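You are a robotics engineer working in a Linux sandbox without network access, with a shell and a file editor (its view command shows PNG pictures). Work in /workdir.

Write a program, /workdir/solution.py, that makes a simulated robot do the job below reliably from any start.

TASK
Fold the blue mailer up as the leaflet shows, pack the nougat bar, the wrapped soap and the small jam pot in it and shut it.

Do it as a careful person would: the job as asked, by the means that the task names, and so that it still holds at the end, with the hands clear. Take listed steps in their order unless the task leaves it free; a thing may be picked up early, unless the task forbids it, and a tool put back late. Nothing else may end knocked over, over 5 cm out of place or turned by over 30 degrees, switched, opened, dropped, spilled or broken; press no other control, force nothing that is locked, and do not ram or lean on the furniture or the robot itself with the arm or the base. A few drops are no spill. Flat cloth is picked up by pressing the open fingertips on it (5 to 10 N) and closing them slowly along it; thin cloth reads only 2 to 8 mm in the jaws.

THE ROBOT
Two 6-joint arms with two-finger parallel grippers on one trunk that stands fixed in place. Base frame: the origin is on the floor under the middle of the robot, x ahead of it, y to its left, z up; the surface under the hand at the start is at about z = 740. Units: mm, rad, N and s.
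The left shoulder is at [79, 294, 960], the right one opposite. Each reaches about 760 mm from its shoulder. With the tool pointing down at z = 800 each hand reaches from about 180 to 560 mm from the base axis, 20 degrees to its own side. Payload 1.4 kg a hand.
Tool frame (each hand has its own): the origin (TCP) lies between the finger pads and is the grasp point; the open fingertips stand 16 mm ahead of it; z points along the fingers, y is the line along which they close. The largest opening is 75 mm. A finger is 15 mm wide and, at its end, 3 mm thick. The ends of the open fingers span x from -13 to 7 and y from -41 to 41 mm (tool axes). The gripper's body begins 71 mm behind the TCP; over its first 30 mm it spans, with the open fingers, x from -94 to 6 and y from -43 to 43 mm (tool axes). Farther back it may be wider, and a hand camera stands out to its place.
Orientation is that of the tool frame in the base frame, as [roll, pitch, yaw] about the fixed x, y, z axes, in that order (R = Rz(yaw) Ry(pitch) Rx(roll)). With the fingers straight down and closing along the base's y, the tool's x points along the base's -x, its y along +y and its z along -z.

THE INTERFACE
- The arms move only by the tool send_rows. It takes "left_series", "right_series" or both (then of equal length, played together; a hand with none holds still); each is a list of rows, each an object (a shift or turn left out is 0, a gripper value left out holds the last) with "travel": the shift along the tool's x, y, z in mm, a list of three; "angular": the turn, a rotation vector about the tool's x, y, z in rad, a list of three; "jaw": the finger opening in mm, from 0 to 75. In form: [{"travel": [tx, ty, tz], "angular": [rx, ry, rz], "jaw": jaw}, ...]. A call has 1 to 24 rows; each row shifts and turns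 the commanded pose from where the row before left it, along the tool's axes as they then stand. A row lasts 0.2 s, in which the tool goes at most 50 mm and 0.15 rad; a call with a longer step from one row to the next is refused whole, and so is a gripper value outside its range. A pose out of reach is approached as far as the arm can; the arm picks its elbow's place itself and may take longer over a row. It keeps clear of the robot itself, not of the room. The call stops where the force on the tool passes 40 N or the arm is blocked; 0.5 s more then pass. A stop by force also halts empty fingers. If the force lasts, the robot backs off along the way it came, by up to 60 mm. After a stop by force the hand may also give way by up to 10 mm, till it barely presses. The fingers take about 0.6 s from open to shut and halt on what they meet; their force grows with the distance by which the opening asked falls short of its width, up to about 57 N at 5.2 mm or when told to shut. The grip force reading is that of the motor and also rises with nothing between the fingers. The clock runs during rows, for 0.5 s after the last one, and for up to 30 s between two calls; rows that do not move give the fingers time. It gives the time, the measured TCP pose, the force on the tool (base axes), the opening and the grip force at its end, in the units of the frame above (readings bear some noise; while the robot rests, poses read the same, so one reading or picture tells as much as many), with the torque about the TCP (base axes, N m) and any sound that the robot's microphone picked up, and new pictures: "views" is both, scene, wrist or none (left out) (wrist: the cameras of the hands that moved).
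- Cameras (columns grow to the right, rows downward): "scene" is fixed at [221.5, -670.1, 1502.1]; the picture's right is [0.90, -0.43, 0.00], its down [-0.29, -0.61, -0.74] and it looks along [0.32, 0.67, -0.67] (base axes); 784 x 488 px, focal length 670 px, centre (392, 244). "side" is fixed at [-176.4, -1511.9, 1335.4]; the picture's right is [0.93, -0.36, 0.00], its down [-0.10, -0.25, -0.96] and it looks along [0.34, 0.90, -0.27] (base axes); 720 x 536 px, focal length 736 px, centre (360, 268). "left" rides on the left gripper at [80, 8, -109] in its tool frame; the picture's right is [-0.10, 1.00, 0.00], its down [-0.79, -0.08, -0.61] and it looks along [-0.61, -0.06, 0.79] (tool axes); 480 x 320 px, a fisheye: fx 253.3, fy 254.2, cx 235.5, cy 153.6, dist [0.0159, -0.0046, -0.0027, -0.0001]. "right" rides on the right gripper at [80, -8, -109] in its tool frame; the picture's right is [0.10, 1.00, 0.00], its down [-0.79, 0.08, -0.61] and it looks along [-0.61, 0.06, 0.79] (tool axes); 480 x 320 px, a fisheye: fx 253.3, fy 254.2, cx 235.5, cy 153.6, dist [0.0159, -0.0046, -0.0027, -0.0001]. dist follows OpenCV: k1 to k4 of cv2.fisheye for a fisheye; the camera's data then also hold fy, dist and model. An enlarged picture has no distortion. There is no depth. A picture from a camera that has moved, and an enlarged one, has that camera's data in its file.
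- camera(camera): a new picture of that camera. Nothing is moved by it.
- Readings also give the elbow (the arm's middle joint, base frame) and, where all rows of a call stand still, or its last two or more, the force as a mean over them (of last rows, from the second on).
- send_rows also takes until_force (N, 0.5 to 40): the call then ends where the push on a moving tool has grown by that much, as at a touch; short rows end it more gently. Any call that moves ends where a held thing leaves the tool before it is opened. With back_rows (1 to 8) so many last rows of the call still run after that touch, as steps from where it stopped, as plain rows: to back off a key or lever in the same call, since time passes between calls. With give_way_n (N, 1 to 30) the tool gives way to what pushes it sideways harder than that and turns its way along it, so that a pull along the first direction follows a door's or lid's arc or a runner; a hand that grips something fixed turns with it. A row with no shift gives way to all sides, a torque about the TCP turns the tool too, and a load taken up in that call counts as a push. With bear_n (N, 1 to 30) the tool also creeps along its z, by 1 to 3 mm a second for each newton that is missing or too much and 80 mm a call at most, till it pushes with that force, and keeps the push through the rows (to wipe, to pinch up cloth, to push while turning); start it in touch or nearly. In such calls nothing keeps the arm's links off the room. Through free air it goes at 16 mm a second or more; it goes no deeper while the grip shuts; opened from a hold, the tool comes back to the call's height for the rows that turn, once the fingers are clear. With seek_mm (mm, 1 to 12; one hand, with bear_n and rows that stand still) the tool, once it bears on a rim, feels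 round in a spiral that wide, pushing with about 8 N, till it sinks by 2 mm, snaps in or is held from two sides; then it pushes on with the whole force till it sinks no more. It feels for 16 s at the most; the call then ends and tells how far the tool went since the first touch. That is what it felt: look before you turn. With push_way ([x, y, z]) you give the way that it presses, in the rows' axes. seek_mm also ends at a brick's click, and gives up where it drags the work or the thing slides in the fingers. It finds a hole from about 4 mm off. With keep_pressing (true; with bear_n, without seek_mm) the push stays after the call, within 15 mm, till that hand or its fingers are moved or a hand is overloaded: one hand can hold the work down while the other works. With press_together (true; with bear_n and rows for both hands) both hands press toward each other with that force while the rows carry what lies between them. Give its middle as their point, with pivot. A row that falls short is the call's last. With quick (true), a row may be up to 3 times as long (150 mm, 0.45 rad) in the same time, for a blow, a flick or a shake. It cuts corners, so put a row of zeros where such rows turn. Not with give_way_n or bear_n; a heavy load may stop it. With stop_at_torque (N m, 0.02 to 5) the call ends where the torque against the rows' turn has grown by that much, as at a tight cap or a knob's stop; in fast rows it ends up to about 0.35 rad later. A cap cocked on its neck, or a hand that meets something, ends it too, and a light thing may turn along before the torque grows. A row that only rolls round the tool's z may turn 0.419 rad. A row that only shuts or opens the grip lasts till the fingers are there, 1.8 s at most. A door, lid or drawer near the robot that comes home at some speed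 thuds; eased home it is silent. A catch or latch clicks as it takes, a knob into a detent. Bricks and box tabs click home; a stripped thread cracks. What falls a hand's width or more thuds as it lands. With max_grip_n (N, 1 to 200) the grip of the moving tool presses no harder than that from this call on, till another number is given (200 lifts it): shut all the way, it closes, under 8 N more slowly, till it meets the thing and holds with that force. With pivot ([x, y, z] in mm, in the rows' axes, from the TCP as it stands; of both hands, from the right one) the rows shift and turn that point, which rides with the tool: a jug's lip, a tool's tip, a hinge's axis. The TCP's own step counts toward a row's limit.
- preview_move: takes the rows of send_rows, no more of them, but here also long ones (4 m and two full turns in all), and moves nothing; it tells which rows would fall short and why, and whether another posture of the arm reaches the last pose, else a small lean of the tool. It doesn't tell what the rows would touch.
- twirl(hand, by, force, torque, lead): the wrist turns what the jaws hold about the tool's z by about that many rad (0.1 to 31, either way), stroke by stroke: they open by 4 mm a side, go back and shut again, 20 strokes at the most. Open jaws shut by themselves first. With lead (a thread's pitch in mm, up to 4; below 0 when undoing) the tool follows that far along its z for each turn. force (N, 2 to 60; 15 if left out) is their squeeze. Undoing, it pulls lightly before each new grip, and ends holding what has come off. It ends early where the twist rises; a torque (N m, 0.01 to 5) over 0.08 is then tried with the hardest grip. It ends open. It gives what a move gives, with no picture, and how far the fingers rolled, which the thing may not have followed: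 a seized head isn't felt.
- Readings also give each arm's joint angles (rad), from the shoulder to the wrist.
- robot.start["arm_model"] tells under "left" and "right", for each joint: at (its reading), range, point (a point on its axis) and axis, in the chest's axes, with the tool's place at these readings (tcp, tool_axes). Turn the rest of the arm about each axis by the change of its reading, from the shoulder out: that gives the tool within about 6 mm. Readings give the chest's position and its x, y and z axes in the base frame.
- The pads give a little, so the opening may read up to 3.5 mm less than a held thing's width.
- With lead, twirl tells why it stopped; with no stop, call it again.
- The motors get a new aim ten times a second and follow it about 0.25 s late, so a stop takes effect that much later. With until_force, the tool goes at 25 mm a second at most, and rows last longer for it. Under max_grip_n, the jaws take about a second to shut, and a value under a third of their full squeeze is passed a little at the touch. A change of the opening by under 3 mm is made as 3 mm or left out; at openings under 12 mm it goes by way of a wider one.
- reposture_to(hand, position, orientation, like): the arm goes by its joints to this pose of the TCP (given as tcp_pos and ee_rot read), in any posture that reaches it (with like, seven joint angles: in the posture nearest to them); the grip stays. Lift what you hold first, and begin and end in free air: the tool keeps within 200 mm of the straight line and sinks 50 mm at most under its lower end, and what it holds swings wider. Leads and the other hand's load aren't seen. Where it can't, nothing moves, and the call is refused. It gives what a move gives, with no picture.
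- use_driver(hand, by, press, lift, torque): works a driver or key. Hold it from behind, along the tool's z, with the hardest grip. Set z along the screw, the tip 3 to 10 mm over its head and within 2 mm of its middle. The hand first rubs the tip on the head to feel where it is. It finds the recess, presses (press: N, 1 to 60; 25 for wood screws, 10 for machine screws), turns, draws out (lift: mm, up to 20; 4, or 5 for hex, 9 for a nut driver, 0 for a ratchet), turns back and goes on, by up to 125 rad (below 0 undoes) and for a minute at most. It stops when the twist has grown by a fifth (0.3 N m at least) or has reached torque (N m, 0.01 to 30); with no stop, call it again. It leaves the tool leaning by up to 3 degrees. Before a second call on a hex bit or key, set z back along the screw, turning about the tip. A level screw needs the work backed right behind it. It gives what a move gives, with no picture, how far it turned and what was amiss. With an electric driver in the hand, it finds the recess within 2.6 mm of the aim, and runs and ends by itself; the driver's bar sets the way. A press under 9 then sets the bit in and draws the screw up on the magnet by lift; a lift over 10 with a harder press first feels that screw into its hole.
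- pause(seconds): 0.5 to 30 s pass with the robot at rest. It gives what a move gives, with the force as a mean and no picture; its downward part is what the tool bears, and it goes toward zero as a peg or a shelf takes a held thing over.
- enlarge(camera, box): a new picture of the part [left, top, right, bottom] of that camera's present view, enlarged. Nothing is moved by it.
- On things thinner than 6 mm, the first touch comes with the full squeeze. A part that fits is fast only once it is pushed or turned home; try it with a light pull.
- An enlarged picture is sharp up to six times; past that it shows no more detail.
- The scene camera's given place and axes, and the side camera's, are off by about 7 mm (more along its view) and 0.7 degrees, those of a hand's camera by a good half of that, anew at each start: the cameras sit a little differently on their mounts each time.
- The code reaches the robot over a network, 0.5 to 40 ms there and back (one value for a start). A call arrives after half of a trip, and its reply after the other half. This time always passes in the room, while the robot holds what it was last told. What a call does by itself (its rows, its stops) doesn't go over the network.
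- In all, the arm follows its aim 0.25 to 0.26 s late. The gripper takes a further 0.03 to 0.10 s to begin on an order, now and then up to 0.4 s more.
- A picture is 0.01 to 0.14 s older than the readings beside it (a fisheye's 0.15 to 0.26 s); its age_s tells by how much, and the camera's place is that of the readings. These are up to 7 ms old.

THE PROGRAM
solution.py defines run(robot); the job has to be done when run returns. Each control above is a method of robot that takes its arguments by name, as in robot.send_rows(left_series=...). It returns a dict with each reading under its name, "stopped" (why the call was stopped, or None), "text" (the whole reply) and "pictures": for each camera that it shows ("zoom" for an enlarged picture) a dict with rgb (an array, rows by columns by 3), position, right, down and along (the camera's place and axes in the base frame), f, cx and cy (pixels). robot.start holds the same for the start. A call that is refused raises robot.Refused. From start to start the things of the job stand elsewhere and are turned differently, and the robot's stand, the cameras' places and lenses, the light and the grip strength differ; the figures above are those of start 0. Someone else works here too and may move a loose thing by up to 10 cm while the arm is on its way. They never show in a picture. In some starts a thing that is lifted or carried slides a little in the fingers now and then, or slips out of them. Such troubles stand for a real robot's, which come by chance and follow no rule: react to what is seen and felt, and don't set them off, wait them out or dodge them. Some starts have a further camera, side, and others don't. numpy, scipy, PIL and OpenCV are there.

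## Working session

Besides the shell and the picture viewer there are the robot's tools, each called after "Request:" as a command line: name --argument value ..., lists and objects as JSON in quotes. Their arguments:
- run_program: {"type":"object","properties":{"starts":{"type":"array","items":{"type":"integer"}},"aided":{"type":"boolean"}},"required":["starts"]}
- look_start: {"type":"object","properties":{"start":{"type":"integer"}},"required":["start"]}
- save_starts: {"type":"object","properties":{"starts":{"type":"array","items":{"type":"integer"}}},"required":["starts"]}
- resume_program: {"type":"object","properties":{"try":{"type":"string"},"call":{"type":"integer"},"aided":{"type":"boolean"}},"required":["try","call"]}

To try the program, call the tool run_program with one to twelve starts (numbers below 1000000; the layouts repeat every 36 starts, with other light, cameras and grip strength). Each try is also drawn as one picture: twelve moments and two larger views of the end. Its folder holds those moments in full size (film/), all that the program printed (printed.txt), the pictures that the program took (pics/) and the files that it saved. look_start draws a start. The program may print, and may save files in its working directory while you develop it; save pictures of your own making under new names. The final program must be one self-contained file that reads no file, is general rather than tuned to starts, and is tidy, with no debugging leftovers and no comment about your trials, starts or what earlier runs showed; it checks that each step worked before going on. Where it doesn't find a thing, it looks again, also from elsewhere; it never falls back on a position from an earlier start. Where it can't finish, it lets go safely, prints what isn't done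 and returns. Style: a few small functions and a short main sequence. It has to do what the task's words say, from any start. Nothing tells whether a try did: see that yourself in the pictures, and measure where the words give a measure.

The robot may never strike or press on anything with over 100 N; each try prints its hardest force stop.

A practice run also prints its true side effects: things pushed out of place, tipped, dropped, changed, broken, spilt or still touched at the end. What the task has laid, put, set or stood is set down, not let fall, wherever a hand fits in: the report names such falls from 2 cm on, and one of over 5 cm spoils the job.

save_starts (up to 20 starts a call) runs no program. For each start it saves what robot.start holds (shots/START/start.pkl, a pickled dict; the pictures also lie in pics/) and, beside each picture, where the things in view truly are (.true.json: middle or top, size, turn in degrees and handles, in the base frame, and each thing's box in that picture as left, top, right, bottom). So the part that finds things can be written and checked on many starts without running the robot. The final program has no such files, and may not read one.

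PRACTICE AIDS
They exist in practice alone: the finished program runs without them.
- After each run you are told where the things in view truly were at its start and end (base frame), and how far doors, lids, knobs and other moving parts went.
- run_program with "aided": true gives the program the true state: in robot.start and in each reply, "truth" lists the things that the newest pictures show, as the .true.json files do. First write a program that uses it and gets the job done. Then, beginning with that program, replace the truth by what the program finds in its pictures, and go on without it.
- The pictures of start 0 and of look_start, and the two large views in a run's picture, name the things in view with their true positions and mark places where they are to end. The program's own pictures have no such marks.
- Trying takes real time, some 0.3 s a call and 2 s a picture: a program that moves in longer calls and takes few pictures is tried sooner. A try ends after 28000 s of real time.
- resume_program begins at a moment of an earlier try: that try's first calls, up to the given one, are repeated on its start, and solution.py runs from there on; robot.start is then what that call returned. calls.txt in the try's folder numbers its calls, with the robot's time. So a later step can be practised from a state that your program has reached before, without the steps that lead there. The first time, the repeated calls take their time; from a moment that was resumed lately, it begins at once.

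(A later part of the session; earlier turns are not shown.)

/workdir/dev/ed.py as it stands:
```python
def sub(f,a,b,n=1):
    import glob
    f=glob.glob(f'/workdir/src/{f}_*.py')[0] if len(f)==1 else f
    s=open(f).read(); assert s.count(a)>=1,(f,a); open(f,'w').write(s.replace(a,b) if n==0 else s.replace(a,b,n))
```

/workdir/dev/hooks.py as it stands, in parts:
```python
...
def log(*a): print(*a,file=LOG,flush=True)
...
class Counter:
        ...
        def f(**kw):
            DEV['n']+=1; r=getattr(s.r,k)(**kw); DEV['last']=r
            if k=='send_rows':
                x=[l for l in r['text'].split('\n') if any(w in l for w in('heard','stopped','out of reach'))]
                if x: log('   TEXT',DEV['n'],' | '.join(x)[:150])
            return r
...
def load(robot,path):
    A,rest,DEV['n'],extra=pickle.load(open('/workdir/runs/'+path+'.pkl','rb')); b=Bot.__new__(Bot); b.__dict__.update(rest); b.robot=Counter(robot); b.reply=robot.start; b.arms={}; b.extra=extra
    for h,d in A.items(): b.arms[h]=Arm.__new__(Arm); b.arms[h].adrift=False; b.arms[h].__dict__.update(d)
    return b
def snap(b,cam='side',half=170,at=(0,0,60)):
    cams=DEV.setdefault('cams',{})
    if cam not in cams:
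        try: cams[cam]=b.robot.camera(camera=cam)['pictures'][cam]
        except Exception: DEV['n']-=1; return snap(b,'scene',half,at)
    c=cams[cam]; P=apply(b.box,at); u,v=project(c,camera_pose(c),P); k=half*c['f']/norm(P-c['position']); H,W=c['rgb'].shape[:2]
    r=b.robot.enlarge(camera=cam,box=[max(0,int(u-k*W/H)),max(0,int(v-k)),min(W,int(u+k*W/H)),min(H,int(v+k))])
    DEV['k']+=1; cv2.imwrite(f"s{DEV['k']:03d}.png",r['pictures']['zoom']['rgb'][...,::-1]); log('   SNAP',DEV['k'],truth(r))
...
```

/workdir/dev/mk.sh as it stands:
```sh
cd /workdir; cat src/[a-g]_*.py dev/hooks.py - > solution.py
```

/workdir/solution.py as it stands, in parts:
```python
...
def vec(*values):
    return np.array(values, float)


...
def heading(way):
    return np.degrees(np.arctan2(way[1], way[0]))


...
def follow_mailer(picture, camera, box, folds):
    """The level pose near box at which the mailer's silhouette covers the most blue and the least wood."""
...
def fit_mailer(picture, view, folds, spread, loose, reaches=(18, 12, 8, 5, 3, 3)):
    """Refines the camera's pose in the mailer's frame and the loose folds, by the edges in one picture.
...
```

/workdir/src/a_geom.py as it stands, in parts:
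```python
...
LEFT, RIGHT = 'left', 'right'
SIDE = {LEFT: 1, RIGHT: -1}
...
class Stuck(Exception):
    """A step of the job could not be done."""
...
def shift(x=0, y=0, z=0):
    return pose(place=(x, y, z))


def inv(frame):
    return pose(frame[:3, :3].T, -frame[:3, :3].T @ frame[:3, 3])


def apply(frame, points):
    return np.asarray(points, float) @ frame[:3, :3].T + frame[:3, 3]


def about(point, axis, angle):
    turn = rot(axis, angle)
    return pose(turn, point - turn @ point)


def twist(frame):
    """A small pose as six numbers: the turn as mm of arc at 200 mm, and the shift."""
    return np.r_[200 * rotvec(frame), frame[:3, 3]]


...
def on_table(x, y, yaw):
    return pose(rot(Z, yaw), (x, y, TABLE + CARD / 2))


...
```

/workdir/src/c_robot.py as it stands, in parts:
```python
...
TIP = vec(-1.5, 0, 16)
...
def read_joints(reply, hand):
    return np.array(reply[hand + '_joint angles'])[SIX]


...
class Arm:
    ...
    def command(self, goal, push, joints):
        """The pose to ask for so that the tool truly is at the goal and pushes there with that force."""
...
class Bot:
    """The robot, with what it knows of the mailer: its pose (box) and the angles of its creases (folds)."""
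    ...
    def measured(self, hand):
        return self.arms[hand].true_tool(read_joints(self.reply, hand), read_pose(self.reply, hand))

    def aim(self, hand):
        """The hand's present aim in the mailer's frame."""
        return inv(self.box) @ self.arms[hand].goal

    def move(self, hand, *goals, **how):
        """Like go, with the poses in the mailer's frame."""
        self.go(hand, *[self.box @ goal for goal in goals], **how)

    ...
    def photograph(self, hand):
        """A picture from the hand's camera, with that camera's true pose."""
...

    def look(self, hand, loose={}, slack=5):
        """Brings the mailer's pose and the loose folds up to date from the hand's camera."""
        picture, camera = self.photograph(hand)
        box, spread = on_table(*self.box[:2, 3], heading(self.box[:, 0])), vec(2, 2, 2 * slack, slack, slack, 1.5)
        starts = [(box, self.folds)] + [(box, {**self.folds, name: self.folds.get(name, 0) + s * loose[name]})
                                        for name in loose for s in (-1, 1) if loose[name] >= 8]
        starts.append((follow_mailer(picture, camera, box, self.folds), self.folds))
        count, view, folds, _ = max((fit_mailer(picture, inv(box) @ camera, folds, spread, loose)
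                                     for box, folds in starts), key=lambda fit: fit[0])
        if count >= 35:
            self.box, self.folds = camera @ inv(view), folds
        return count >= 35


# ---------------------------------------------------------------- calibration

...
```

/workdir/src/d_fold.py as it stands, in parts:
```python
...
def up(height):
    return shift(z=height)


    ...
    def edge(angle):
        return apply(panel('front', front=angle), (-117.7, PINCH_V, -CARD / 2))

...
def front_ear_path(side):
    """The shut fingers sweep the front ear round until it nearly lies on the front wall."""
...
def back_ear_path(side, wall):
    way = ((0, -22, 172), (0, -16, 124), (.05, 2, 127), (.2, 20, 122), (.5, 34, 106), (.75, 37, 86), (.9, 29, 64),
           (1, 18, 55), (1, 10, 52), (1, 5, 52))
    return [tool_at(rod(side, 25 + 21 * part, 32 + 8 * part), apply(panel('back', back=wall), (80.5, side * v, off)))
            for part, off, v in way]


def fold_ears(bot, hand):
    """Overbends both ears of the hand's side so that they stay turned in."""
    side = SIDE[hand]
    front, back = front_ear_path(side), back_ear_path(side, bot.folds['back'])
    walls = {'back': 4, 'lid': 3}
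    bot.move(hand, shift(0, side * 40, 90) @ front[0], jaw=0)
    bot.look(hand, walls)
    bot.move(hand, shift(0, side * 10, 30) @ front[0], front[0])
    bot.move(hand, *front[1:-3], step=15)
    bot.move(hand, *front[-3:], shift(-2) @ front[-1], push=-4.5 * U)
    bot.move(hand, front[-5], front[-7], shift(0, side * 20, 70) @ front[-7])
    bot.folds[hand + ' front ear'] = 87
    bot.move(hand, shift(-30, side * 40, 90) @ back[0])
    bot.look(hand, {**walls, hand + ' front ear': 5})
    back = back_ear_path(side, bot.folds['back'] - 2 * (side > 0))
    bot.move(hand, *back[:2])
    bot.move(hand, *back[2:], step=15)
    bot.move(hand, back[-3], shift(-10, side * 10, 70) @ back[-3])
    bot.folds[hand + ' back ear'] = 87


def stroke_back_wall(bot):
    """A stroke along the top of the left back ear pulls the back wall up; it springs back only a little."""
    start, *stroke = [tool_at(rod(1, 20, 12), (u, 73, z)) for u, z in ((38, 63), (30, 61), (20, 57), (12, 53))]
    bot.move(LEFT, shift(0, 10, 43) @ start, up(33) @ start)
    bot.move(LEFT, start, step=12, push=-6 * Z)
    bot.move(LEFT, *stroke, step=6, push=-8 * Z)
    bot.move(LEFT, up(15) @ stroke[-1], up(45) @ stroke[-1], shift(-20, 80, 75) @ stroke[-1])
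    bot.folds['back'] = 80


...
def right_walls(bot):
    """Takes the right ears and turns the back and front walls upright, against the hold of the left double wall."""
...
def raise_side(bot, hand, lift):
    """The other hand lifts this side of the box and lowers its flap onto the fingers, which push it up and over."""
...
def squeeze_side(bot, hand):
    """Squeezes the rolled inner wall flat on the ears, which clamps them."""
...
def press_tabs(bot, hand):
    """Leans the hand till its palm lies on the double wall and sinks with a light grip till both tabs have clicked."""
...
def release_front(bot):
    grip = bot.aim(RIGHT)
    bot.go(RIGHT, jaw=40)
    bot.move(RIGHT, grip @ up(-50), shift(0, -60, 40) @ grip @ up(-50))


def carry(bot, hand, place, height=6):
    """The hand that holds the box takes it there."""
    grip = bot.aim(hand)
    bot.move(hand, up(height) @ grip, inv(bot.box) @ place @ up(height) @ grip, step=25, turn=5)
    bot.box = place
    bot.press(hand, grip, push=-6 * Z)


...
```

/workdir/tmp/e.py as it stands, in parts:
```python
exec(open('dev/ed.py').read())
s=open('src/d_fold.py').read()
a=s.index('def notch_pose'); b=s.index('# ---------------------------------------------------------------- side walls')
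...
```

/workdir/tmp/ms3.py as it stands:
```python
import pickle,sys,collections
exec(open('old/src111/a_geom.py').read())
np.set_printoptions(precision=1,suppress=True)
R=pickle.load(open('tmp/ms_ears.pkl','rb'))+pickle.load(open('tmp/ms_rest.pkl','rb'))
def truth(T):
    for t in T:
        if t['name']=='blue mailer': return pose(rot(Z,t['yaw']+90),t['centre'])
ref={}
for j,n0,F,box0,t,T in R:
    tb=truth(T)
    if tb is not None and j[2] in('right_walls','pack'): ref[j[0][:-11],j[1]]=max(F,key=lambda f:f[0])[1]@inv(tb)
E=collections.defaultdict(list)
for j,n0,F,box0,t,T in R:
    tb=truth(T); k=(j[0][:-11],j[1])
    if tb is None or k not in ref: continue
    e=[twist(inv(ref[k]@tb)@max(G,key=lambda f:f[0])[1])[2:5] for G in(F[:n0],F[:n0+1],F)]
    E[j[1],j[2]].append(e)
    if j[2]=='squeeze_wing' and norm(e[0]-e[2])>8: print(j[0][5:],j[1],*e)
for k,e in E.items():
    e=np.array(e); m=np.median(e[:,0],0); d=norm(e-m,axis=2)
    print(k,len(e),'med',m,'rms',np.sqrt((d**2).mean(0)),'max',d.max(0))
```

```bash
cd /workdir; python - <<'E'
exec(open('dev/ed.py').read())
sub('c','''    def look(self, hand, loose={}, slack=5):
        """Brings the mailer's pose and the loose folds up to date from the hand's camera."""
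''','''    def look(self, hand, loose={}, slack=5, shifts=(0,)):
        """Brings the mailer's pose and the loose folds up to date from the hand's camera; fits from each shift."""
''')
sub('c','''        starts = [(box, self.folds)] + [(box, {**self.folds, name: self.folds.get(name, 0) + s * loose[name]})
                                        for name in loose for s in (-1, 1) if loose[name] >= 8]
''','''        starts = [(box @ shift(u), self.folds) for u in shifts]
        starts += [(box, {**self.folds, name: self.folds.get(name, 0) + s * loose[name]})
                   for name in loose for s in (-1, 1) if loose[name] >= 8]
''')
sub('c','''    def aim(self, hand):
''','''    def lag(self, hand):
        """How far the fingertips have stayed off their aim."""
        return norm(apply(self.measured(hand), TIP) - apply(self.arms[hand].goal, TIP))

    def aim(self, hand):
''')
s=open('src/d_fold.py').read()
old=s[s.index('def fold_ears('):s.index('def stroke_back_wall')]
sub('d',old,'''def fold_front_ear(bot, hand):
    """Sweeps the front ear round; tells whether the fingers got past it instead of catching on its edge."""
    side, ear, path = SIDE[hand], hand + ' front ear', front_ear_path(SIDE[hand])
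    bot.move(hand, shift(0, side * 40, 90) @ path[0], jaw=0)
    bot.look(hand, {'back': 4, 'lid': 3, **({ear: 20} if ear in bot.folds else {})}, shifts=(0, -8))
    bot.move(hand, shift(0, side * 10, 30) @ path[0], path[0])
    bot.move(hand, *path[1:-3], step=15)
    if bot.lag(hand) > 15:
        bot.move(hand, path[5], path[3], up(70) @ path[3])
        bot.folds[ear] = 45
        return False
    bot.move(hand, *path[-3:], shift(-2) @ path[-1], push=-4.5 * U)
    bot.move(hand, path[-5], path[-7], shift(0, side * 20, 70) @ path[-7])
    bot.folds[ear] = 87
    return True


def fold_back_ear(bot, hand):
    """Likewise for the back ear."""
    side, ear = SIDE[hand], hand + ' back ear'
    bot.move(hand, shift(-30, side * 40, 90) @ back_ear_path(side, bot.folds['back'])[0])
    bot.look(hand, {'back': 4, 'lid': 3, hand + ' front ear': 5, **({ear: 20} if ear in bot.folds else {})})
    path = back_ear_path(side, bot.folds['back'] - 2 * (side > 0))
    bot.move(hand, *path[:2])
    bot.move(hand, *path[2:], step=15)
    if bot.lag(hand) > 20:
        bot.move(hand, path[4], path[3], up(70) @ path[3])
        bot.folds[ear] = 45
        return False
    bot.move(hand, path[-3], shift(-10, side * 10, 70) @ path[-3])
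    bot.folds[ear] = 87
    return True


def fold_ears(bot, hand):
    """Overbends both ears of the hand's side so that they stay turned in."""
    for fold in fold_front_ear, fold_back_ear:
        if not any(fold(bot, hand) for _ in range(3)):
            raise Stuck(f'the {hand} ears were not folded')


''')
E
python - <<'E'
import pickle
exec(open('/workdir/old/src111/a_geom.py').read())
for j,n0,F,box0,t,T in pickle.load(open('/workdir/tmp/ms_rest.pkl','rb')):
    b=max(F[:n0],key=lambda f:f[0])
    if j[2]=='squeeze_wing' and (b[0]<42 or norm(twist(inv(box0)@b[1]))>22): print(j[0],j[1],b[0],twist(inv(box0)@b[1]).round(0))
E
sh dev/mk.sh <<'E'
def run(robot):
    b=load(robot,'113_start390/fold_ears_right'); DEV['n']=160
    b.box=on_table(405,-170,-11.7); arm=b.arms[RIGHT]; path=front_ear_path(-1)
    arm.goal=b.box@path[9]; arm.sent=arm.command(arm.goal,np.zeros(3),read_joints(b.reply,RIGHT))[0]; arm.adrift=True
    log('lag',b.lag(RIGHT))
    try:
        b.move(RIGHT,path[5],path[3],up(70)@path[3]); b.folds['right front ear']=45
        fold_ears(b,RIGHT); right_walls(b); b.clicks=0
        raise_side(b,RIGHT,up(25)@about(93.3*V,-U,14)); squeeze_side(b,RIGHT); press_tabs(b,RIGHT)
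    except Stuck as e: log('STUCK',e)
    snap(b,'scene')
E
```

```text
runs/081_start151/look017.pkl l 41 [-0. -1. -0. -2. -3. -1.]
runs/081_start152/look016.pkl l 39 [-1. -0. -4. -0. -0.  1.]
runs/081_start157/look018.pkl l 39 [ 0. -0. -4. -1. -1.  0.]
runs/084_start189/look018.pkl l 38 [-0. -0. -4. -3. -5.  1.]
runs/090_start266/look019.pkl l 33 [ -1.  -0.  22. -17. -32.  -0.]
runs/090_start284/look018.pkl l 27 [-0. -0. -6. -2. -0.  0.]
```

Request:
resume_program --try "112_start390" --call 160 --aided true

```text
start 390: the program ran to its end; ended at 334 s after 51 calls; force stops 0; side effects: gift mailer left side is still touched; gift mailer left inner is still touched; picture: runs/115_start390/film.png
truly, at the start (base frame, mm): blue mailer middle [416.0, -180.0, 741.0], turned -72.0 degrees; nougat bar middle [581.0, 104.0, 748.0], turned -57.0 degrees; blue mailer inside top [420.0, -179.0, 743.0], turned -72.0 degrees; wrapped soap middle [493.0, 86.0, 750.0], turned -165.0 degrees; small jam pot middle [389.0, 103.0, 755.0], turned 106.0 degrees; blue mailer front wall middle [334.0, -206.0, 741.0], turned to 0.0 degrees (shut 90.0, open 0.0); blue mailer left front ear middle [300.0, -97.0, 741.0], turned to -0.0 degrees (shut 90.0, open 0.0); blue mailer left outer wall middle [379.0, -62.0, 741.0], turned to -0.0 degrees (shut 90.0, open 0.0); blue mailer right front ear middle [370.0, -316.0, 741.0], turned to -0.0 degrees (shut 90.0, open 0.0); blue mailer left wall top middle [369.0, -30.0, 741.0], turned to 0.0 degrees (shut 90.0, open 0.0); blue mailer back wall middle [500.0, -154.0, 741.0], turned to -0.0 degrees (shut 90.0, open 0.0); blue mailer right outer wall middle [454.0, -298.0, 741.0], turned to -0.0 degrees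 (shut 90.0, open 0.0); blue mailer left back ear middle [463.0, -45.0, 741.0], turned to 0.0 degrees (shut 90.0, open 0.0); blue mailer left inner wall middle [358.0, 2.0, 741.0], turned to 0.0 degrees (shut 90.0, open 0.0); blue mailer right wall top middle [464.0, -330.0, 741.0], turned to 0.0 degrees (shut 90.0, open 0.0); blue mailer right back ear middle [533.0, -264.0, 741.0], turned to 0.0 degrees (shut 90.0, open 0.0)
truly, at the end (base frame, mm): blue mailer middle [392.0, -172.0, 741.0], turned -99.0 degrees; nougat bar middle [581.0, 104.0, 748.0], turned -57.0 degrees; blue mailer inside top [396.0, -173.0, 743.0], turned -99.0 degrees; wrapped soap middle [493.0, 87.0, 750.0], turned -165.0 degrees; small jam pot middle [389.0, 103.0, 755.0], turned 106.0 degrees; blue mailer left outer wall middle [406.0, -80.0, 772.0], turned to 90.4 degrees (shut 90.0, open 0.0); blue mailer left inner wall middle [405.0, -86.0, 776.0], turned to 119.0 degrees (shut 90.0, open 0.0); blue mailer right inner wall middle [378.0, -257.0, 773.0], turned to 92.6 degrees (shut 90.0, open 0.0); blue mailer right outer wall middle [377.0, -264.0, 772.0], turned to 89.5 degrees (shut 90.0, open 0.0); blue mailer left front ear middle [373.0, -78.0, 772.0], turned to 89.9 degrees (shut 90.0, open 0.0); blue mailer right front ear middle [345.0, -256.0, 772.0], turned to 89.5 degrees (shut 90.0, open 0.0); blue mailer right wall top middle [378.0, -261.0, 803.0], turned to 86.7 degrees (shut 90.0, open 0.0); blue mailer left wall top middle [406.0, -83.0, 804.0], turned to 60.7 degrees (shut 90.0, open 0.0); blue mailer left back ear middle [438.0, -88.0, 772.0], turned to 89.9 degrees (shut 90.0, open 0.0); blue mailer right back ear middle [410.0, -266.0, 772.0], turned to 89.5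 degrees (shut 90.0, open 0.0); blue mailer front wall middle [334.0, -163.0, 772.0], turned to 86.1 degrees (shut 90.0, open 0.0)
truly, parts that move: blue mailer front wall turns from 90 (shut) to 0 (open) degrees: 0 at the start, 0 to 90 on the way, 86.1 at the end; blue mailer left front ear turns from 90 (shut) to 0 (open) degrees: -0 at the start, -0 to 90 on the way, 89.9 at the end; blue mailer left outer wall turns from 90 (shut) to 0 (open) degrees: -0 at the start, -0 to 90.4 on the way, 90.4 at the end; blue mailer right front ear turns from 90 (shut) to 0 (open) degrees: -0 at the start, -0 to 172 on the way, 89.5 at the end; blue mailer left wall top turns from 90 (shut) to 0 (open) degrees: 0 at the start, 0 to 61.3 on the way, 60.7 at the end; blue mailer back wall turns from 90 (shut) to 0 (open) degrees: -0 at the start, -0 to 88.1 on the way, 87.3 at the end; blue mailer right outer wall turns from 90 (shut) to 0 (open) degrees: -0 at the start, -0 to 90.4 on the way, 89.5 at the end; blue mailer left back ear turns from 90 (shut) to 0 (open) degrees: 0 at the start, 0 to 90 on the way, 89.9 at the end
```

```bash
cd /workdir; grep -v SAVED runs/115_start390/log.txt | cut -c1-165 | awk 'NR<=18 || /TEXT|STUCK|squeeze/'
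```

```text
lag 33.946689201509315
161 r 262 run to -35,-131,105 e 3,0,1 F -3,-1,-1 w 0.0 g39 | liw=120 lwt=60 rfe=47 fw=90 bw=82 [400,-168,1] y-7 t0
162 r 263 fold_front_ear to -77,-149,125 e 4,1,-3 F 3,2,-0 w 0.0 g38 | liw=120 lwt=60 fw=90 bw=82 rfe=47 [400,-168,1] y-7 t0
  LOOK 1 r fold_front_ear n=222/321 d [-1. -1. 15.  3.  1.  0.] box 408,-170,-7.4 b=80.1(81.5) l=1.8(0.1) rfe=44.9(47.2) | 400,-168,0] y-7 t0
166 r 266 fold_front_ear to -77,-109,35 e -2,-2,2 F -1,-1,0 w 0.0 g39 | liw=120 lwt=60 rfe=47 fw=90 bw=82 [399,-168,0] y-7 t0
167 r 269 fold_front_ear to -29,-69,35 e 4,-3,1 F 3,-1,-0 w 0.0 g39 | liw=120 rfe=139 lwt=60 fw=90 bw=82 [399,-168,0] y-7 t0
168 r 271 fold_front_ear to -46,-63,35 e -6,-1,-1 F 5,-0,1 w 0.0 g38 | liw=120 rfe=172 lwt=60 fw=90 bw=82 [394,-170,0] y-9 t0
169 r 272 fold_front_ear to -12,-115,105 e -2,1,-5 F -0,0,-2 w 0.0 g39 | liw=120 lwt=60 fw=90 bw=82 [394,-170,0] y-9 t0
170 r 277 fold_back_ear to 52,-212,110 e -0,0,-1 F 3,-3,-2 w 0.0 g39 | liw=120 lwt=60 fw=90 bw=82 [394,-170,0] y-9 t0
  LOOK 2 r fold_back_ear n=120/129 d [ 1.  1. -9. -4. -2. -1.] box 404,-172,-9.9 b=81.8(81.7) l=0.8(?) rfe=87.0(?) | 394,-170,0] y-9 t0
173 r 280 fold_back_ear to 76,-124,21 e -0,1,-2 F 3,-3,-3 w 0.0 g39 | liw=120 rbe=4 lwt=60 fw=90 [394,-170,0] y-9 t0
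174 r 283 fold_back_ear to 55,-52,24 e -7,1,-2 F -5,-0,2 w 0.0 g39 | liw=120 rbe=172 lwt=60 bw=82 fw=90 [395,-171,0] y-8 t0
175 r 284 fold_back_ear to 32,-65,96 e 0,1,-0 F -1,2,-4 w 0.0 g39 | liw=120 lwt=60 fw=90 bw=82 [395,-171,0] y-8 t0
176 r 286 right_walls to -24,-105,87 e -0,0,-1 F 3,2,0 w 30.0 g0 | liw=120 lwt=60 fw=90 bw=82 [395,-171,0] y-8 t0
  LOOK 3 r right_walls n=194/359 d [-1.  0.  6. -1. -2.  1.] box 403,-173,-8.2 f=87.7(89.7) b=81.1(81.7) l=1.1(?) rbe=87.0(88.8) | 395,-171,0] y-8 t0
179 r 290 right_walls to 24,-90,31 e -1,0,-0 F -3,0,1 w 30.0 g0 | liw=120 lwt=60 fw=90 [395,-171,0] y-8 t0
180 r 291 right_walls to 24,-90,31 e -0,1,0 F 2,0,1 w 2.1 g56 | liw=120 lwt=60 fw=90 [395,-171,0] y-8 t0
181 l 292 right_walls to -7,88,14 e 3,3,-1 F 1,-1,-2 w 8.8 g14 | liw=119 lwt=60 fw=90 [395,-171,1] y-8 t0
198 r 317 squeeze_side to -8,-90,13 e 5,2,1 F 5,3,-2 w 11.3 g4 | riw=108 liw=118 rwt=70 lwt=61 fw=86 [391,-171,1] y-10 t0
199 r 318 squeeze_side to -8,-90,14 e 5,1,1 F 1,-0,-3 w 8.4 g56 | riw=109 liw=118 rwt=72 lwt=61 fw=86 [391,-172,1] y-9 t0
   TEXT 208 heard: click, click
```

```bash
cd /workdir; grep SAVED runs/113_start390/log.txt | head -6; cat > tmp/ms4.py <<'E'
exec(open('tmp/ms3.py').read().split('E=collections')[0])
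for pen in .2,.35:
  print('pen',pen)
  for j,n0,F,box0,t,T in R:
    tb=truth(T); k=(j[0][:-11],j[1])
    sc=lambda f:f[0]-pen*norm(twist(inv(box0)@f[1])[2:5])
    a=max(F[:n0],key=lambda f:f[0]); b=max(F[:n0],key=sc)
    A=a[1] if a[0]>=35 else box0; B=b[1] if sc(b)>=35 else box0
    if norm(twist(inv(A)@B)[2:5])>3.5:
        e=[twist(inv(ref[k]@tb)@X)[2:5] for X in(A,B)] if tb is not None and k in ref else []
        print(j[0][5:],j[1],j[2],a[0],b[0],*e)
print('far moves')
for j,n0,F,box0,t,T in R:
    a=max(F[:n0],key=lambda f:f[0]); d=norm(twist(inv(box0)@a[1])[2:5])
    if d>28: print(j[2][:8],a[0],round(d),end='; ')
E
python tmp/ms4.py; sh dev/mk.sh <<'E'
def run(robot):
    b=load(robot,'113_start390/fold_ears_left')
    faults={('left','fold_front_ear'):shift(15,-5),('left','fold_back_ear'):shift(-17,0),('right','fold_back_ear'):shift(-17,3)}
    inner=Bot.look
    def look(s,h,*a,**k):
        ok=inner(s,h,*a,**k); f=faults.pop((h,sys._getframe(1).f_code.co_name),None)
        if f is not None: s.box=s.box@f; log('INJECT')
        return ok
    Bot.look=look; x=395
    try:
        fold_ears(b, LEFT)
        b.move(LEFT, shift(0, 130, 30) @ b.aim(LEFT))
        carry(b, RIGHT, on_table(x - 10, -175, -25), 4)
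        stroke_back_wall(b); raise_side(b, LEFT, about(-150 * V, U, 15)); squeeze_side(b, LEFT); release_front(b)
        carry(b, LEFT, on_table(x + 5, -175, -10))
        fold_ears(b,RIGHT); right_walls(b); b.clicks=0
        raise_side(b,RIGHT,up(25)@about(93.3*V,-U,14)); squeeze_side(b,RIGHT)
    except Stuck as e: log('STUCK',e)
    snap(b,'scene')
E
```

```text
SAVED take_front_wall at call 67
SAVED crease_walls at call 99
SAVED hold_front at call 113
SAVED fold_ears_left at call 120
SAVED stroke_back_wall at call 137
SAVED raise_side_left at call 141
pen 0.2
084_start207/look009.pkl r regrasp_front 94 94 [-5.7  0.5  4. ] [-3.2  3.3  4. ]
pen 0.35
084_start207/look009.pkl r regrasp_front 94 94 [-5.7  0.5  4. ] [-3.2  3.3  4. ]
090_start268/look018.pkl r squeeze_wing 102 101 [ 3.5  1.4 -4.7] [3.5 0.3 3.9]
090_start285/look017.pkl l squeeze_wing 55 54 [ 5.3 -2.5 -4.9] [ 3.  -0.5  0.2]
far moves
squeeze_ 33 42; hover_at 99 35; 
```

Request:
resume_program --try "113_start390" --call 120 --aided true

```text
start 390: the program ran to its end; ended at 252 s after 34 calls; force stops 1, the hardest at 40 N; side effects: gift mailer front is still touched; gift mailer left front ear is still touched; picture: runs/116_start390/film.png
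truly, at the start (base frame, mm): blue mailer middle [416.0, -180.0, 741.0], turned -72.0 degrees; nougat bar middle [581.0, 104.0, 748.0], turned -57.0 degrees; blue mailer inside top [420.0, -179.0, 743.0], turned -72.0 degrees; wrapped soap middle [493.0, 86.0, 750.0], turned -165.0 degrees; small jam pot middle [389.0, 103.0, 755.0], turned 106.0 degrees; blue mailer front wall middle [334.0, -206.0, 741.0], turned to 0.0 degrees (shut 90.0, open 0.0); blue mailer left front ear middle [300.0, -97.0, 741.0], turned to -0.0 degrees (shut 90.0, open 0.0); blue mailer left outer wall middle [379.0, -62.0, 741.0], turned to -0.0 degrees (shut 90.0, open 0.0); blue mailer right front ear middle [370.0, -316.0, 741.0], turned to -0.0 degrees (shut 90.0, open 0.0); blue mailer left wall top middle [369.0, -30.0, 741.0], turned to 0.0 degrees (shut 90.0, open 0.0); blue mailer back wall middle [500.0, -154.0, 741.0], turned to -0.0 degrees (shut 90.0, open 0.0); blue mailer right outer wall middle [454.0, -298.0, 741.0], turned to -0.0 degrees (shut 90.0, open 0.0); blue mailer left back ear middle [463.0, -45.0, 741.0], turned to 0.0 degrees (shut 90.0, open 0.0); blue mailer left inner wall middle [358.0, 2.0, 741.0], turned to 0.0 degrees (shut 90.0, open 0.0); blue mailer right wall top middle [464.0, -330.0, 741.0], turned to 0.0 degrees (shut 90.0, open 0.0); blue mailer right back ear middle [533.0, -264.0, 741.0], turned to 0.0 degrees (shut 90.0, open 0.0)
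truly, at the end (base frame, mm): blue mailer middle [388.0, -179.0, 742.0], turned -113.0 degrees; nougat bar middle [581.0, 104.0, 748.0], turned -57.0 degrees; blue mailer inside top [391.0, -181.0, 743.0], turned -113.0 degrees; wrapped soap middle [493.0, 87.0, 750.0], turned -165.0 degrees; small jam pot middle [389.0, 103.0, 755.0], turned 106.0 degrees; blue mailer left front ear middle [394.0, -85.0, 771.0], turned to 91.7 degrees (shut 90.0, open 0.0); blue mailer left outer wall middle [437.0, -66.0, 742.0], turned to 0.5 degrees (shut 90.0, open 0.0); blue mailer right front ear middle [290.0, -262.0, 771.0], turned to -1.2 degrees (shut 90.0, open 0.0); blue mailer front wall middle [336.0, -157.0, 772.0], turned to 89.8 degrees (shut 90.0, open 0.0); blue mailer left wall top middle [450.0, -35.0, 744.0], turned to 27.2 degrees (shut 90.0, open 0.0); blue mailer right outer wall middle [339.0, -293.0, 742.0], turned to 0.9 degrees (shut 90.0, open 0.0); blue mailer left back ear middle [496.0, -101.0, 768.0], turned to 0.3 degrees (shut 90.0, open 0.0); blue mailer left inner wall middle [462.0, -8.0, 759.0], turned to -0.7 degrees (shut 90.0, open 0.0); blue mailer right wall top middle [325.0, -324.0, 743.0], turned to 1.3 degrees (shut 90.0, open 0.0); blue mailer back wall middle [451.0, -207.0, 770.0], turned to 67.2 degrees (shut 90.0, open 0.0); blue mailer right back ear middle [405.0, -312.0, 768.0], turned to -1.2 degrees (shut 90.0, open 0.0)
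truly, parts that move: blue mailer front wall turns from 90 (shut) to 0 (open) degrees: 0 at the start, 0 to 138.3 on the way, 89.8 at the end; blue mailer left front ear turns from 90 (shut) to 0 (open) degrees: -0 at the start, -2.9 to 171.1 on the way, 91.7 at the end; blue mailer left outer wall turns from 90 (shut) to 0 (open) degrees: -0 at the start, -6.6 to 2.3 on the way, 0.5 at the end; blue mailer right front ear turns from 90 (shut) to 0 (open) degrees: -0 at the start, -2.9 to -0 on the way, -1.2 at the end; blue mailer left wall top turns from 90 (shut) to 0 (open) degrees: 0 at the start, -1.4 to 48.8 on the way, 27.2 at the end; blue mailer back wall turns from 90 (shut) to 0 (open) degrees: -0 at the start, -0.5 to 67.2 on the way, 67.2 at the end; blue mailer right outer wall turns from 90 (shut) to 0 (open) degrees: -0 at the start, -1.2 to 2.4 on the way, 0.9 at the end; blue mailer left back ear turns from 90 (shut) to 0 (open) degrees: 0 at the start, -6.4 to 2.8 on the way, 0.3 at the end
```

```bash
cd /workdir; grep -E "_ear|INJECT|STUCK|TEXT|squeeze" runs/116_start390/log.txt | grep -v SAVED | cut -c1-150 | sed -E 's/ w 0.0 g[0-9]+//; s/fold_//'
```

```text
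121 l 199 front_ear to -78,138,125 e -1,0,2 F -6,4,-0 | fw=89 bw=67 [394,-279,1] y-12 t0
INJECT
125 l 202 front_ear to -78,98,35 e -0,-3,2 F -6,5,3 | fw=89 bw=67 [394,-279,1] y-12 t0
126 l 205 front_ear to -29,63,35 e 3,1,-0 F 8,-7,-1 | lfe=135 fw=89 bw=67 [398,-282,1] y-14 t0
127 l 207 front_ear to -46,57,35 e -6,-4,-1 F 7,-4,-0 | lfe=171 fw=88 bw=67 [396,-280,1] y-13 t0
128 l 208 front_ear to -11,109,105 e 1,-2,-2 F 5,-3,-2 | fw=88 [396,-280,0] y-13 t0
129 l 212 back_ear to 56,212,103 e -3,-1,0 F 10,-2,-3 | fw=88 bw=67 [396,-280,0] y-13 t0
INJECT
132 l 215 back_ear to 81,124,14 e 11,13,-7 F -6,11,3 | lbe=-6 fw=88 [397,-283,0] y-15 t0
133 l 218 back_ear to 63,52,24 e 0,-1,0 F -6,3,2 | fw=88 bw=67 [397,-283,0] y-15 t0
134 l 220 back_ear to 41,65,99 e 1,1,-0 F 7,-6,-2 | fw=88 bw=67 [397,-283,0] y-14 t0
151 l 250 squeeze_side to -8,90,13 e 1,-1,-2 F 4,-2,-1 w 11.2 g0 | fw=90 lwt=27 bw=67 [388,-179,1] y-23 t0
152 l 252 squeeze_side to -8,90,15 e 1,-0,-3 F 4,-1,-1 w 2.1 g56 | fw=90 lwt=27 bw=67 [388,-179,1] y-23 t0
STUCK the left wall did not roll over
```

```bash
cd /workdir; python - <<'E'
exec(open('dev/ed.py').read())
s=open('src/d_fold.py').read()
old=s[s.index('def fold_back_ear('):s.index('def stroke_back_wall')]
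sub('d',old,'''def fold_ears(bot, hand):
    """Overbends both ears of the hand's side so that they stay turned in."""
    if not any(fold_front_ear(bot, hand) for _ in range(3)):
        raise Stuck(f'the {hand} front ear was not folded')
    side = SIDE[hand]
    bot.move(hand, shift(-30, side * 40, 90) @ back_ear_path(side, bot.folds['back'])[0])
    bot.look(hand, {'back': 4, 'lid': 3, hand + ' front ear': 5})
    path = back_ear_path(side, bot.folds['back'] - 2 * (side > 0))
    bot.move(hand, *path[:2])
    bot.move(hand, *path[2:], step=15)
    bot.move(hand, path[-3], shift(-10, side * 10, 70) @ path[-3])
    bot.folds[hand + ' back ear'] = 87


''')
s=open('src/c_robot.py').read()
old=s[s.index('    def look('):s.index('# ---------------------------------------------------------------- calibration')]
sub('c',old,'''    def look(self, hand, loose={}, slack=5, shifts=(0,)):
        """Brings the mailer's pose and the loose folds up to date from the hand's camera; fits from each shift."""
        def merit(fit):
            return fit[0] - .2 * norm(twist(inv(box) @ camera @ inv(fit[1])))

        picture, camera = self.photograph(hand)
        box, spread = on_table(*self.box[:2, 3], heading(self.box[:, 0])), vec(2, 2, 2 * slack, slack, slack, 1.5)
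        starts = [(box @ shift(u), self.folds) for u in shifts]
        starts += [(box, {**self.folds, name: self.folds.get(name, 0) + s * loose[name]})
                   for name in loose for s in (-1, 1) if loose[name] >= 8]
        starts.append((follow_mailer(picture, camera, box, self.folds), self.folds))
        fit = max((fit_mailer(picture, inv(start) @ camera, folds, spread, loose) for start, folds in starts), key=merit)
        if merit(fit) >= 34:
            self.box, self.folds = camera @ inv(fit[1]), fit[2]
        return merit(fit) >= 34


''')
E
cat src/[a-g]_*.py > solution.py; awk 'length>120{print FILENAME": "FNR": "length}' solution.py; grep -n "\.look(" solution.py | cut -c1-150; diff old/final111.py solution.py | grep -c '^[<>]'; python -m pyflakes solution.py 2>/dev/null | head
```

```text
solution.py: 611: 121
806:    bot.look(RIGHT, {'front': 8})
817:            if bot.look(RIGHT, {'front': 8}) and norm(twist(inv(before) @ bot.box)) < 20:
854:    if grips(bot, RIGHT, *ONE_CARD) and bot.look(RIGHT, {'front': 2}):
920:    if not bot.look(RIGHT, {'front': 5, 'back': 8, 'lid': 4}, slack=10):
972:    bot.look(hand, {'back': 4, 'lid': 3, **({ear: 20} if ear in bot.folds else {})}, shifts=(0, -8))
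991:    bot.look(hand, {'back': 4, 'lid': 3, hand + ' front ear': 5})
1027:        bot.look(RIGHT, {'front': 8, 'back': 8, 'lid': 3, 'right back ear': 4}, slack=3)
1370:    bot.look(LEFT, {'lid': 2})
1437:        bot.look(hand, {'lid': 2})
1492:        if went_home and bot.look(RIGHT, {'lid': 8}) and bot.folds['lid'] > 82:
1502:    bot.look(RIGHT, {'lid': 2})
65
```

```bash
cd /workdir; python - <<'E'
exec(open('dev/ed.py').read())
sub('c','''        fit = max((fit_mailer(picture, inv(start) @ camera, folds, spread, loose) for start, folds in starts), key=merit)
''','''        fit = max((fit_mailer(picture, inv(at) @ camera, folds, spread, loose) for at, folds in starts), key=merit)
''')
import pickle,collections,numpy as np
C=collections.defaultdict(list)
for j,n0,F,box0,t,T in pickle.load(open('tmp/ms_rest.pkl','rb'))+pickle.load(open('tmp/ms_ears.pkl','rb')): C[j[1],j[2]].append(max(f[0] for f in F[:n0]))
for k,v in C.items(): print(k,np.percentile(v,[0,5,50]).round())
E
cat src/[a-g]_*.py > solution.py; cp solution.py old/final117.py; awk 'length>120' solution.py; python -c "import ast;ast.parse(open('solution.py').read())"
```

```text
('r', 'hover_at_front') [ 89.  97. 107.]
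('r', 'pinch_front') [72. 75. 81.]
('r', 'regrasp_front') [ 77.  88. 102.]
('r', 'right_walls') [153. 157. 176.]
('l', 'pack') [104. 122. 177.]
('r', 'shut_mailer') [137. 159. 174.]
('l', 'squeeze_wing') [27. 38. 54.]
('r', 'squeeze_wing') [ 93.  98. 117.]
('r', 'check_lid') [109. 128. 139.]
('l', 'fold_ears') [ 61.  98. 138.]
('r', 'fold_ears') [ 83. 105. 120.]
```

Request:
run_program --starts '[395,396,397,398,399,400,401,402,403,404,405,426]' --aided false

```text
start 395: the program ran to its end; ended at 575 s after 347 calls; force stops 0; side effects: none; picture: runs/117_start395/film.png
truly, at the start (base frame, mm): blue mailer middle [425.0, -181.0, 741.0], turned -101.0 degrees; nougat bar middle [761.0, 147.0, 748.0], turned -63.0 degrees; blue mailer inside top [429.0, -182.0, 743.0], turned -101.0 degrees; wrapped soap middle [453.0, 91.0, 750.0], turned -162.0 degrees; small jam pot middle [591.0, 83.0, 755.0], turned -2.0 degrees; blue mailer front wall middle [340.0, -164.0, 741.0], turned to -0.0 degrees (shut 90.0, open 0.0); blue mailer left front ear middle [364.0, -51.0, 741.0], turned to -0.0 degrees (shut 90.0, open 0.0); blue mailer right front ear middle [319.0, -277.0, 741.0], turned to -0.0 degrees (shut 90.0, open 0.0); blue mailer left outer wall middle [450.0, -59.0, 741.0], turned to -0.0 degrees (shut 90.0, open 0.0); blue mailer right outer wall middle [401.0, -303.0, 741.0], turned to -0.0 degrees (shut 90.0, open 0.0); blue mailer left wall top middle [456.0, -26.0, 741.0], turned to 0.0 degrees (shut 90.0, open 0.0); blue mailer right wall top middle [394.0, -336.0, 741.0], turned to 0.0 degrees (shut 90.0, open 0.0); blue mailer back wall middle [511.0, -198.0, 741.0], turned to -0.0 degrees (shut 90.0, open 0.0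); blue mailer left inner wall middle [463.0, 6.0, 741.0], turned to 0.0 degrees (shut 90.0, open 0.0); blue mailer right inner wall middle [388.0, -368.0, 741.0], turned to 0.0 degrees (shut 90.0, open 0.0); blue mailer left back ear middle [532.0, -85.0, 741.0], turned to 0.0 degrees (shut 90.0, open 0.0)
truly, at the end (base frame, mm): blue mailer middle [403.0, -87.0, 741.0], turned -91.0 degrees; nougat bar middle [407.0, -88.0, 751.0], turned -1.0 degrees; blue mailer inside top [407.0, -87.0, 743.0], turned -91.0 degrees; wrapped soap middle [407.0, -44.0, 753.0], turned 179.0 degrees; small jam pot middle [397.0, -137.0, 758.0], turned 18.0 degrees; blue mailer right wall top middle [401.0, -177.0, 803.0], turned to 81.4 degrees (shut 90.0, open 0.0); blue mailer right front ear middle [370.0, -177.0, 771.0], turned to 89.5 degrees (shut 90.0, open 0.0); blue mailer right outer wall middle [401.0, -181.0, 772.0], turned to 89.6 degrees (shut 90.0, open 0.0); blue mailer right inner wall middle [401.0, -173.0, 774.0], turned to 97.8 degrees (shut 90.0, open 0.0); blue mailer right lid wing middle [402.0, -168.0, 778.0], turned to 92.6 degrees (shut 90.0, open 0.0); blue mailer right back ear middle [432.0, -178.0, 770.0], turned to 89.5 degrees (shut 90.0, open 0.0); blue mailer lid middle [403.0, -87.0, 800.0], turned to 91.5 degrees (shut 90.0, open 0.0); blue mailer front wall middle [346.0, -86.0, 772.0], turned to 89.3 degrees (shut 90.0, open 0.0); blue mailer tuck flap middle [349.0, -86.0, 771.0], turned to 88.1 degrees (shut 90.0, open 0.0); blue mailer back wall middle [459.0, -88.0, 772.0], turned to 90.9 degrees (shut 90.0, open 0.0); blue mailer left wall top middle [404.0, 3.0, 803.0], turned to 79.9 degrees (shut 90.0, open 0.0)
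truly, parts that move: blue mailer front wall turns from 90 (shut) to 0 (open) degrees: -0 at the start, -0 to 137.2 on the way, 89.3 at the end; blue mailer left front ear turns from 90 (shut) to 0 (open) degrees: -0 at the start, -2 to 166.6 on the way, 89.5 at the end; blue mailer right front ear turns from 90 (shut) to 0 (open) degrees: -0 at the start, -2 to 172 on the way, 89.5 at the end; blue mailer left outer wall turns from 90 (shut) to 0 (open) degrees: -0 at the start, -3.9 to 90.4 on the way, 89.6 at the end; blue mailer right outer wall turns from 90 (shut) to 0 (open) degrees: -0 at the start, -1.2 to 90.4 on the way, 89.6 at the end; blue mailer left wall top turns from 90 (shut) to 0 (open) degrees: 0 at the start, -0.8 to 79.9 on the way, 79.9 at the end; blue mailer right wall top turns from 90 (shut) to 0 (open) degrees: 0 at the start, 0 to 99.2 on the way, 81.4 at the end; blue mailer back wall turns from 90 (shut) to 0 (open) degrees: -0 at the start, -1.3 to 92.4 on the way, 90.9 at the end
The mailer is folded, packed and shut.

start 396: the program ran to its end; ended at 525 s after 318 calls; force stops 0; side effects: none; picture: runs/117_start396/film.png
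truly, at the start (base frame, mm): blue mailer middle [346.0, -114.0, 741.0], turned -109.0 degrees; nougat bar middle [480.0, 195.0, 748.0], turned 162.0 degrees; blue mailer inside top [350.0, -116.0, 743.0], turned -109.0 degrees; wrapped soap middle [369.0, 214.0, 750.0], turned 94.0 degrees; small jam pot middle [298.0, 192.0, 755.0], turned 128.0 degrees; blue mailer front wall middle [264.0, -86.0, 741.0], turned to 0.0 degrees (shut 90.0, open 0.0); blue mailer left inner wall middle [408.0, 66.0, 741.0], turned to 0.0 degrees (shut 90.0, open 0.0); blue mailer left front ear middle [302.0, 22.0, 741.0], turned to -0.0 degrees (shut 90.0, open 0.0); blue mailer left wall top middle [397.0, 35.0, 741.0], turned to 0.0 degrees (shut 90.0, open 0.0); blue mailer right front ear middle [228.0, -195.0, 741.0], turned to -0.0 degrees (shut 90.0, open 0.0); blue mailer left outer wall middle [386.0, 3.0, 741.0], turned to -0.0 degrees (shut 90.0, open 0.0); blue mailer right outer wall middle [306.0, -232.0, 741.0], turned to -0.0 degrees (shut 90.0, open 0.0); blue mailer back wall middle [429.0, -143.0, 741.0], turned to -0.0 degrees (shut 90.0, open 0.0); blue mailer right wall top middle [295.0, -264.0, 741.0], turned to 0.0 degrees (shut 90.0, open 0.0); blue mailer left back ear middle [464.0, -34.0, 741.0], turned to 0.0 degrees (shut 90.0, open 0.0); blue mailer right back ear middle [390.0, -251.0, 741.0], turned to 0.0 degrees (shut 90.0, open 0.0)
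truly, at the end (base frame, mm): blue mailer middle [394.0, -92.0, 741.0], turned -89.0 degrees; nougat bar middle [395.0, -92.0, 751.0], turned -180.0 degrees; blue mailer inside top [398.0, -92.0, 743.0], turned -89.0 degrees; wrapped soap middle [399.0, -47.0, 753.0], turned 178.0 degrees; small jam pot middle [385.0, -142.0, 758.0], turned 180.0 degrees; blue mailer right wall top middle [395.0, -183.0, 803.0], turned to 81.4 degrees (shut 90.0, open 0.0); blue mailer right front ear middle [363.0, -183.0, 771.0], turned to 89.5 degrees (shut 90.0, open 0.0); blue mailer right outer wall middle [395.0, -186.0, 772.0], turned to 89.6 degrees (shut 90.0, open 0.0); blue mailer right inner wall middle [395.0, -179.0, 774.0], turned to 97.9 degrees (shut 90.0, open 0.0); blue mailer right lid wing middle [395.0, -173.0, 778.0], turned to 94.2 degrees (shut 90.0, open 0.0); blue mailer right back ear middle [426.0, -182.0, 770.0], turned to 89.5 degrees (shut 90.0, open 0.0); blue mailer front wall middle [337.0, -93.0, 772.0], turned to 89.1 degrees (shut 90.0, open 0.0); blue mailer lid middle [394.0, -92.0, 800.0], turned to 91.2 degrees (shut 90.0, open 0.0); blue mailer tuck flap middle [340.0, -93.0, 771.0], turned to 88.4 degrees (shut 90.0, open 0.0); blue mailer back wall middle [450.0, -92.0, 772.0], turned to 91.3 degrees (shut 90.0, open 0.0); blue mailer left wall top middle [393.0, -2.0, 803.0], turned to 81.7 degrees (shut 90.0, open 0.0)
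truly, parts that move: blue mailer front wall turns from 90 (shut) to 0 (open) degrees: 0 at the start, 0 to 138.1 on the way, 89.1 at the end; blue mailer left inner wall turns from 90 (shut) to 0 (open) degrees: 0 at the start, -1 to 122 on the way, 97.5 at the end; blue mailer left front ear turns from 90 (shut) to 0 (open) degrees: -0 at the start, -2.6 to 164.7 on the way, 89.5 at the end; blue mailer left wall top turns from 90 (shut) to 0 (open) degrees: 0 at the start, -1.6 to 81.9 on the way, 81.7 at the end; blue mailer right front ear turns from 90 (shut) to 0 (open) degrees: -0 at the start, -2.6 to 172 on the way, 89.5 at the end; blue mailer left outer wall turns from 90 (shut) to 0 (open) degrees: -0 at the start, -6.1 to 90.4 on the way, 89.6 at the end; blue mailer right outer wall turns from 90 (shut) to 0 (open) degrees: -0 at the start, -1.1 to 90.4 on the way, 89.6 at the end; blue mailer back wall turns from 90 (shut) to 0 (open) degrees: -0 at the start, -0.5 to 92.4 on the way, 91.3 at the end
The mailer is folded, packed and shut.

start 397: the program ran to its end; ended at 552 s after 347 calls; force stops 0; side effects: none; picture: runs/117_start397/film.png
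truly, at the start (base frame, mm): blue mailer middle [357.0, -116.0, 741.0], turned -90.0 degrees; nougat bar middle [606.0, 113.0, 748.0], turned 103.0 degrees; blue mailer inside top [361.0, -116.0, 743.0], turned -90.0 degrees; wrapped soap middle [484.0, 109.0, 750.0], turned -23.0 degrees; small jam pot middle [332.0, 160.0, 755.0], turned -97.0 degrees; blue mailer front wall middle [270.0, -116.0, 741.0], turned to 0.0 degrees (shut 90.0, open 0.0); blue mailer left front ear middle [272.0, -1.0, 741.0], turned to -0.0 degrees (shut 90.0, open 0.0); blue mailer right front ear middle [271.0, -231.0, 741.0], turned to -0.0 degrees (shut 90.0, open 0.0); blue mailer left outer wall middle [358.0, 8.0, 741.0], turned to -0.0 degrees (shut 90.0, open 0.0); blue mailer back wall middle [444.0, -117.0, 741.0], turned to -0.0 degrees (shut 90.0, open 0.0); blue mailer right outer wall middle [356.0, -240.0, 741.0], turned to -0.0 degrees (shut 90.0, open 0.0); blue mailer left wall top middle [358.0, 42.0, 741.0], turned to 0.0 degrees (shut 90.0, open 0.0); blue mailer right wall top middle [356.0, -274.0, 741.0], turned to 0.0 degrees (shut 90.0, open 0.0); blue mailer left back ear middle [443.0, -2.0, 741.0], turned to 0.0 degrees (shut 90.0, open 0.0); blue mailer right back ear middle [442.0, -232.0, 741.0], turned to 0.0 degrees (shut 90.0, open 0.0); blue mailer left inner wall middle [358.0, 75.0, 741.0], turned to 0.0 degrees (shut 90.0, open 0.0)
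truly, at the end (base frame, mm): blue mailer middle [398.0, -86.0, 741.0], turned -91.0 degrees; nougat bar middle [398.0, -87.0, 751.0], turned 178.0 degrees; blue mailer inside top [402.0, -86.0, 743.0], turned -91.0 degrees; wrapped soap middle [401.0, -40.0, 753.0], turned -3.0 degrees; small jam pot middle [389.0, -136.0, 758.0], turned -44.0 degrees; blue mailer right wall top middle [396.0, -176.0, 803.0], turned to 82.0 degrees (shut 90.0, open 0.0); blue mailer right front ear middle [364.0, -175.0, 771.0], turned to 89.5 degrees (shut 90.0, open 0.0); blue mailer right outer wall middle [395.0, -179.0, 772.0], turned to 89.6 degrees (shut 90.0, open 0.0); blue mailer right inner wall middle [396.0, -172.0, 773.0], turned to 97.3 degrees (shut 90.0, open 0.0); blue mailer right lid wing middle [397.0, -167.0, 778.0], turned to 92.5 degrees (shut 90.0, open 0.0); blue mailer right back ear middle [427.0, -176.0, 770.0], turned to 89.5 degrees (shut 90.0, open 0.0); blue mailer lid middle [398.0, -86.0, 800.0], turned to 91.5 degrees (shut 90.0, open 0.0); blue mailer front wall middle [341.0, -84.0, 772.0], turned to 89.3 degrees (shut 90.0, open 0.0); blue mailer tuck flap middle [344.0, -84.0, 771.0], turned to 88.1 degrees (shut 90.0, open 0.0); blue mailer back wall middle [454.0, -87.0, 772.0], turned to 90.9 degrees (shut 90.0, open 0.0); blue mailer left wall top middle [400.0, 5.0, 803.0], turned to 78.9 degrees (shut 90.0, open 0.0)
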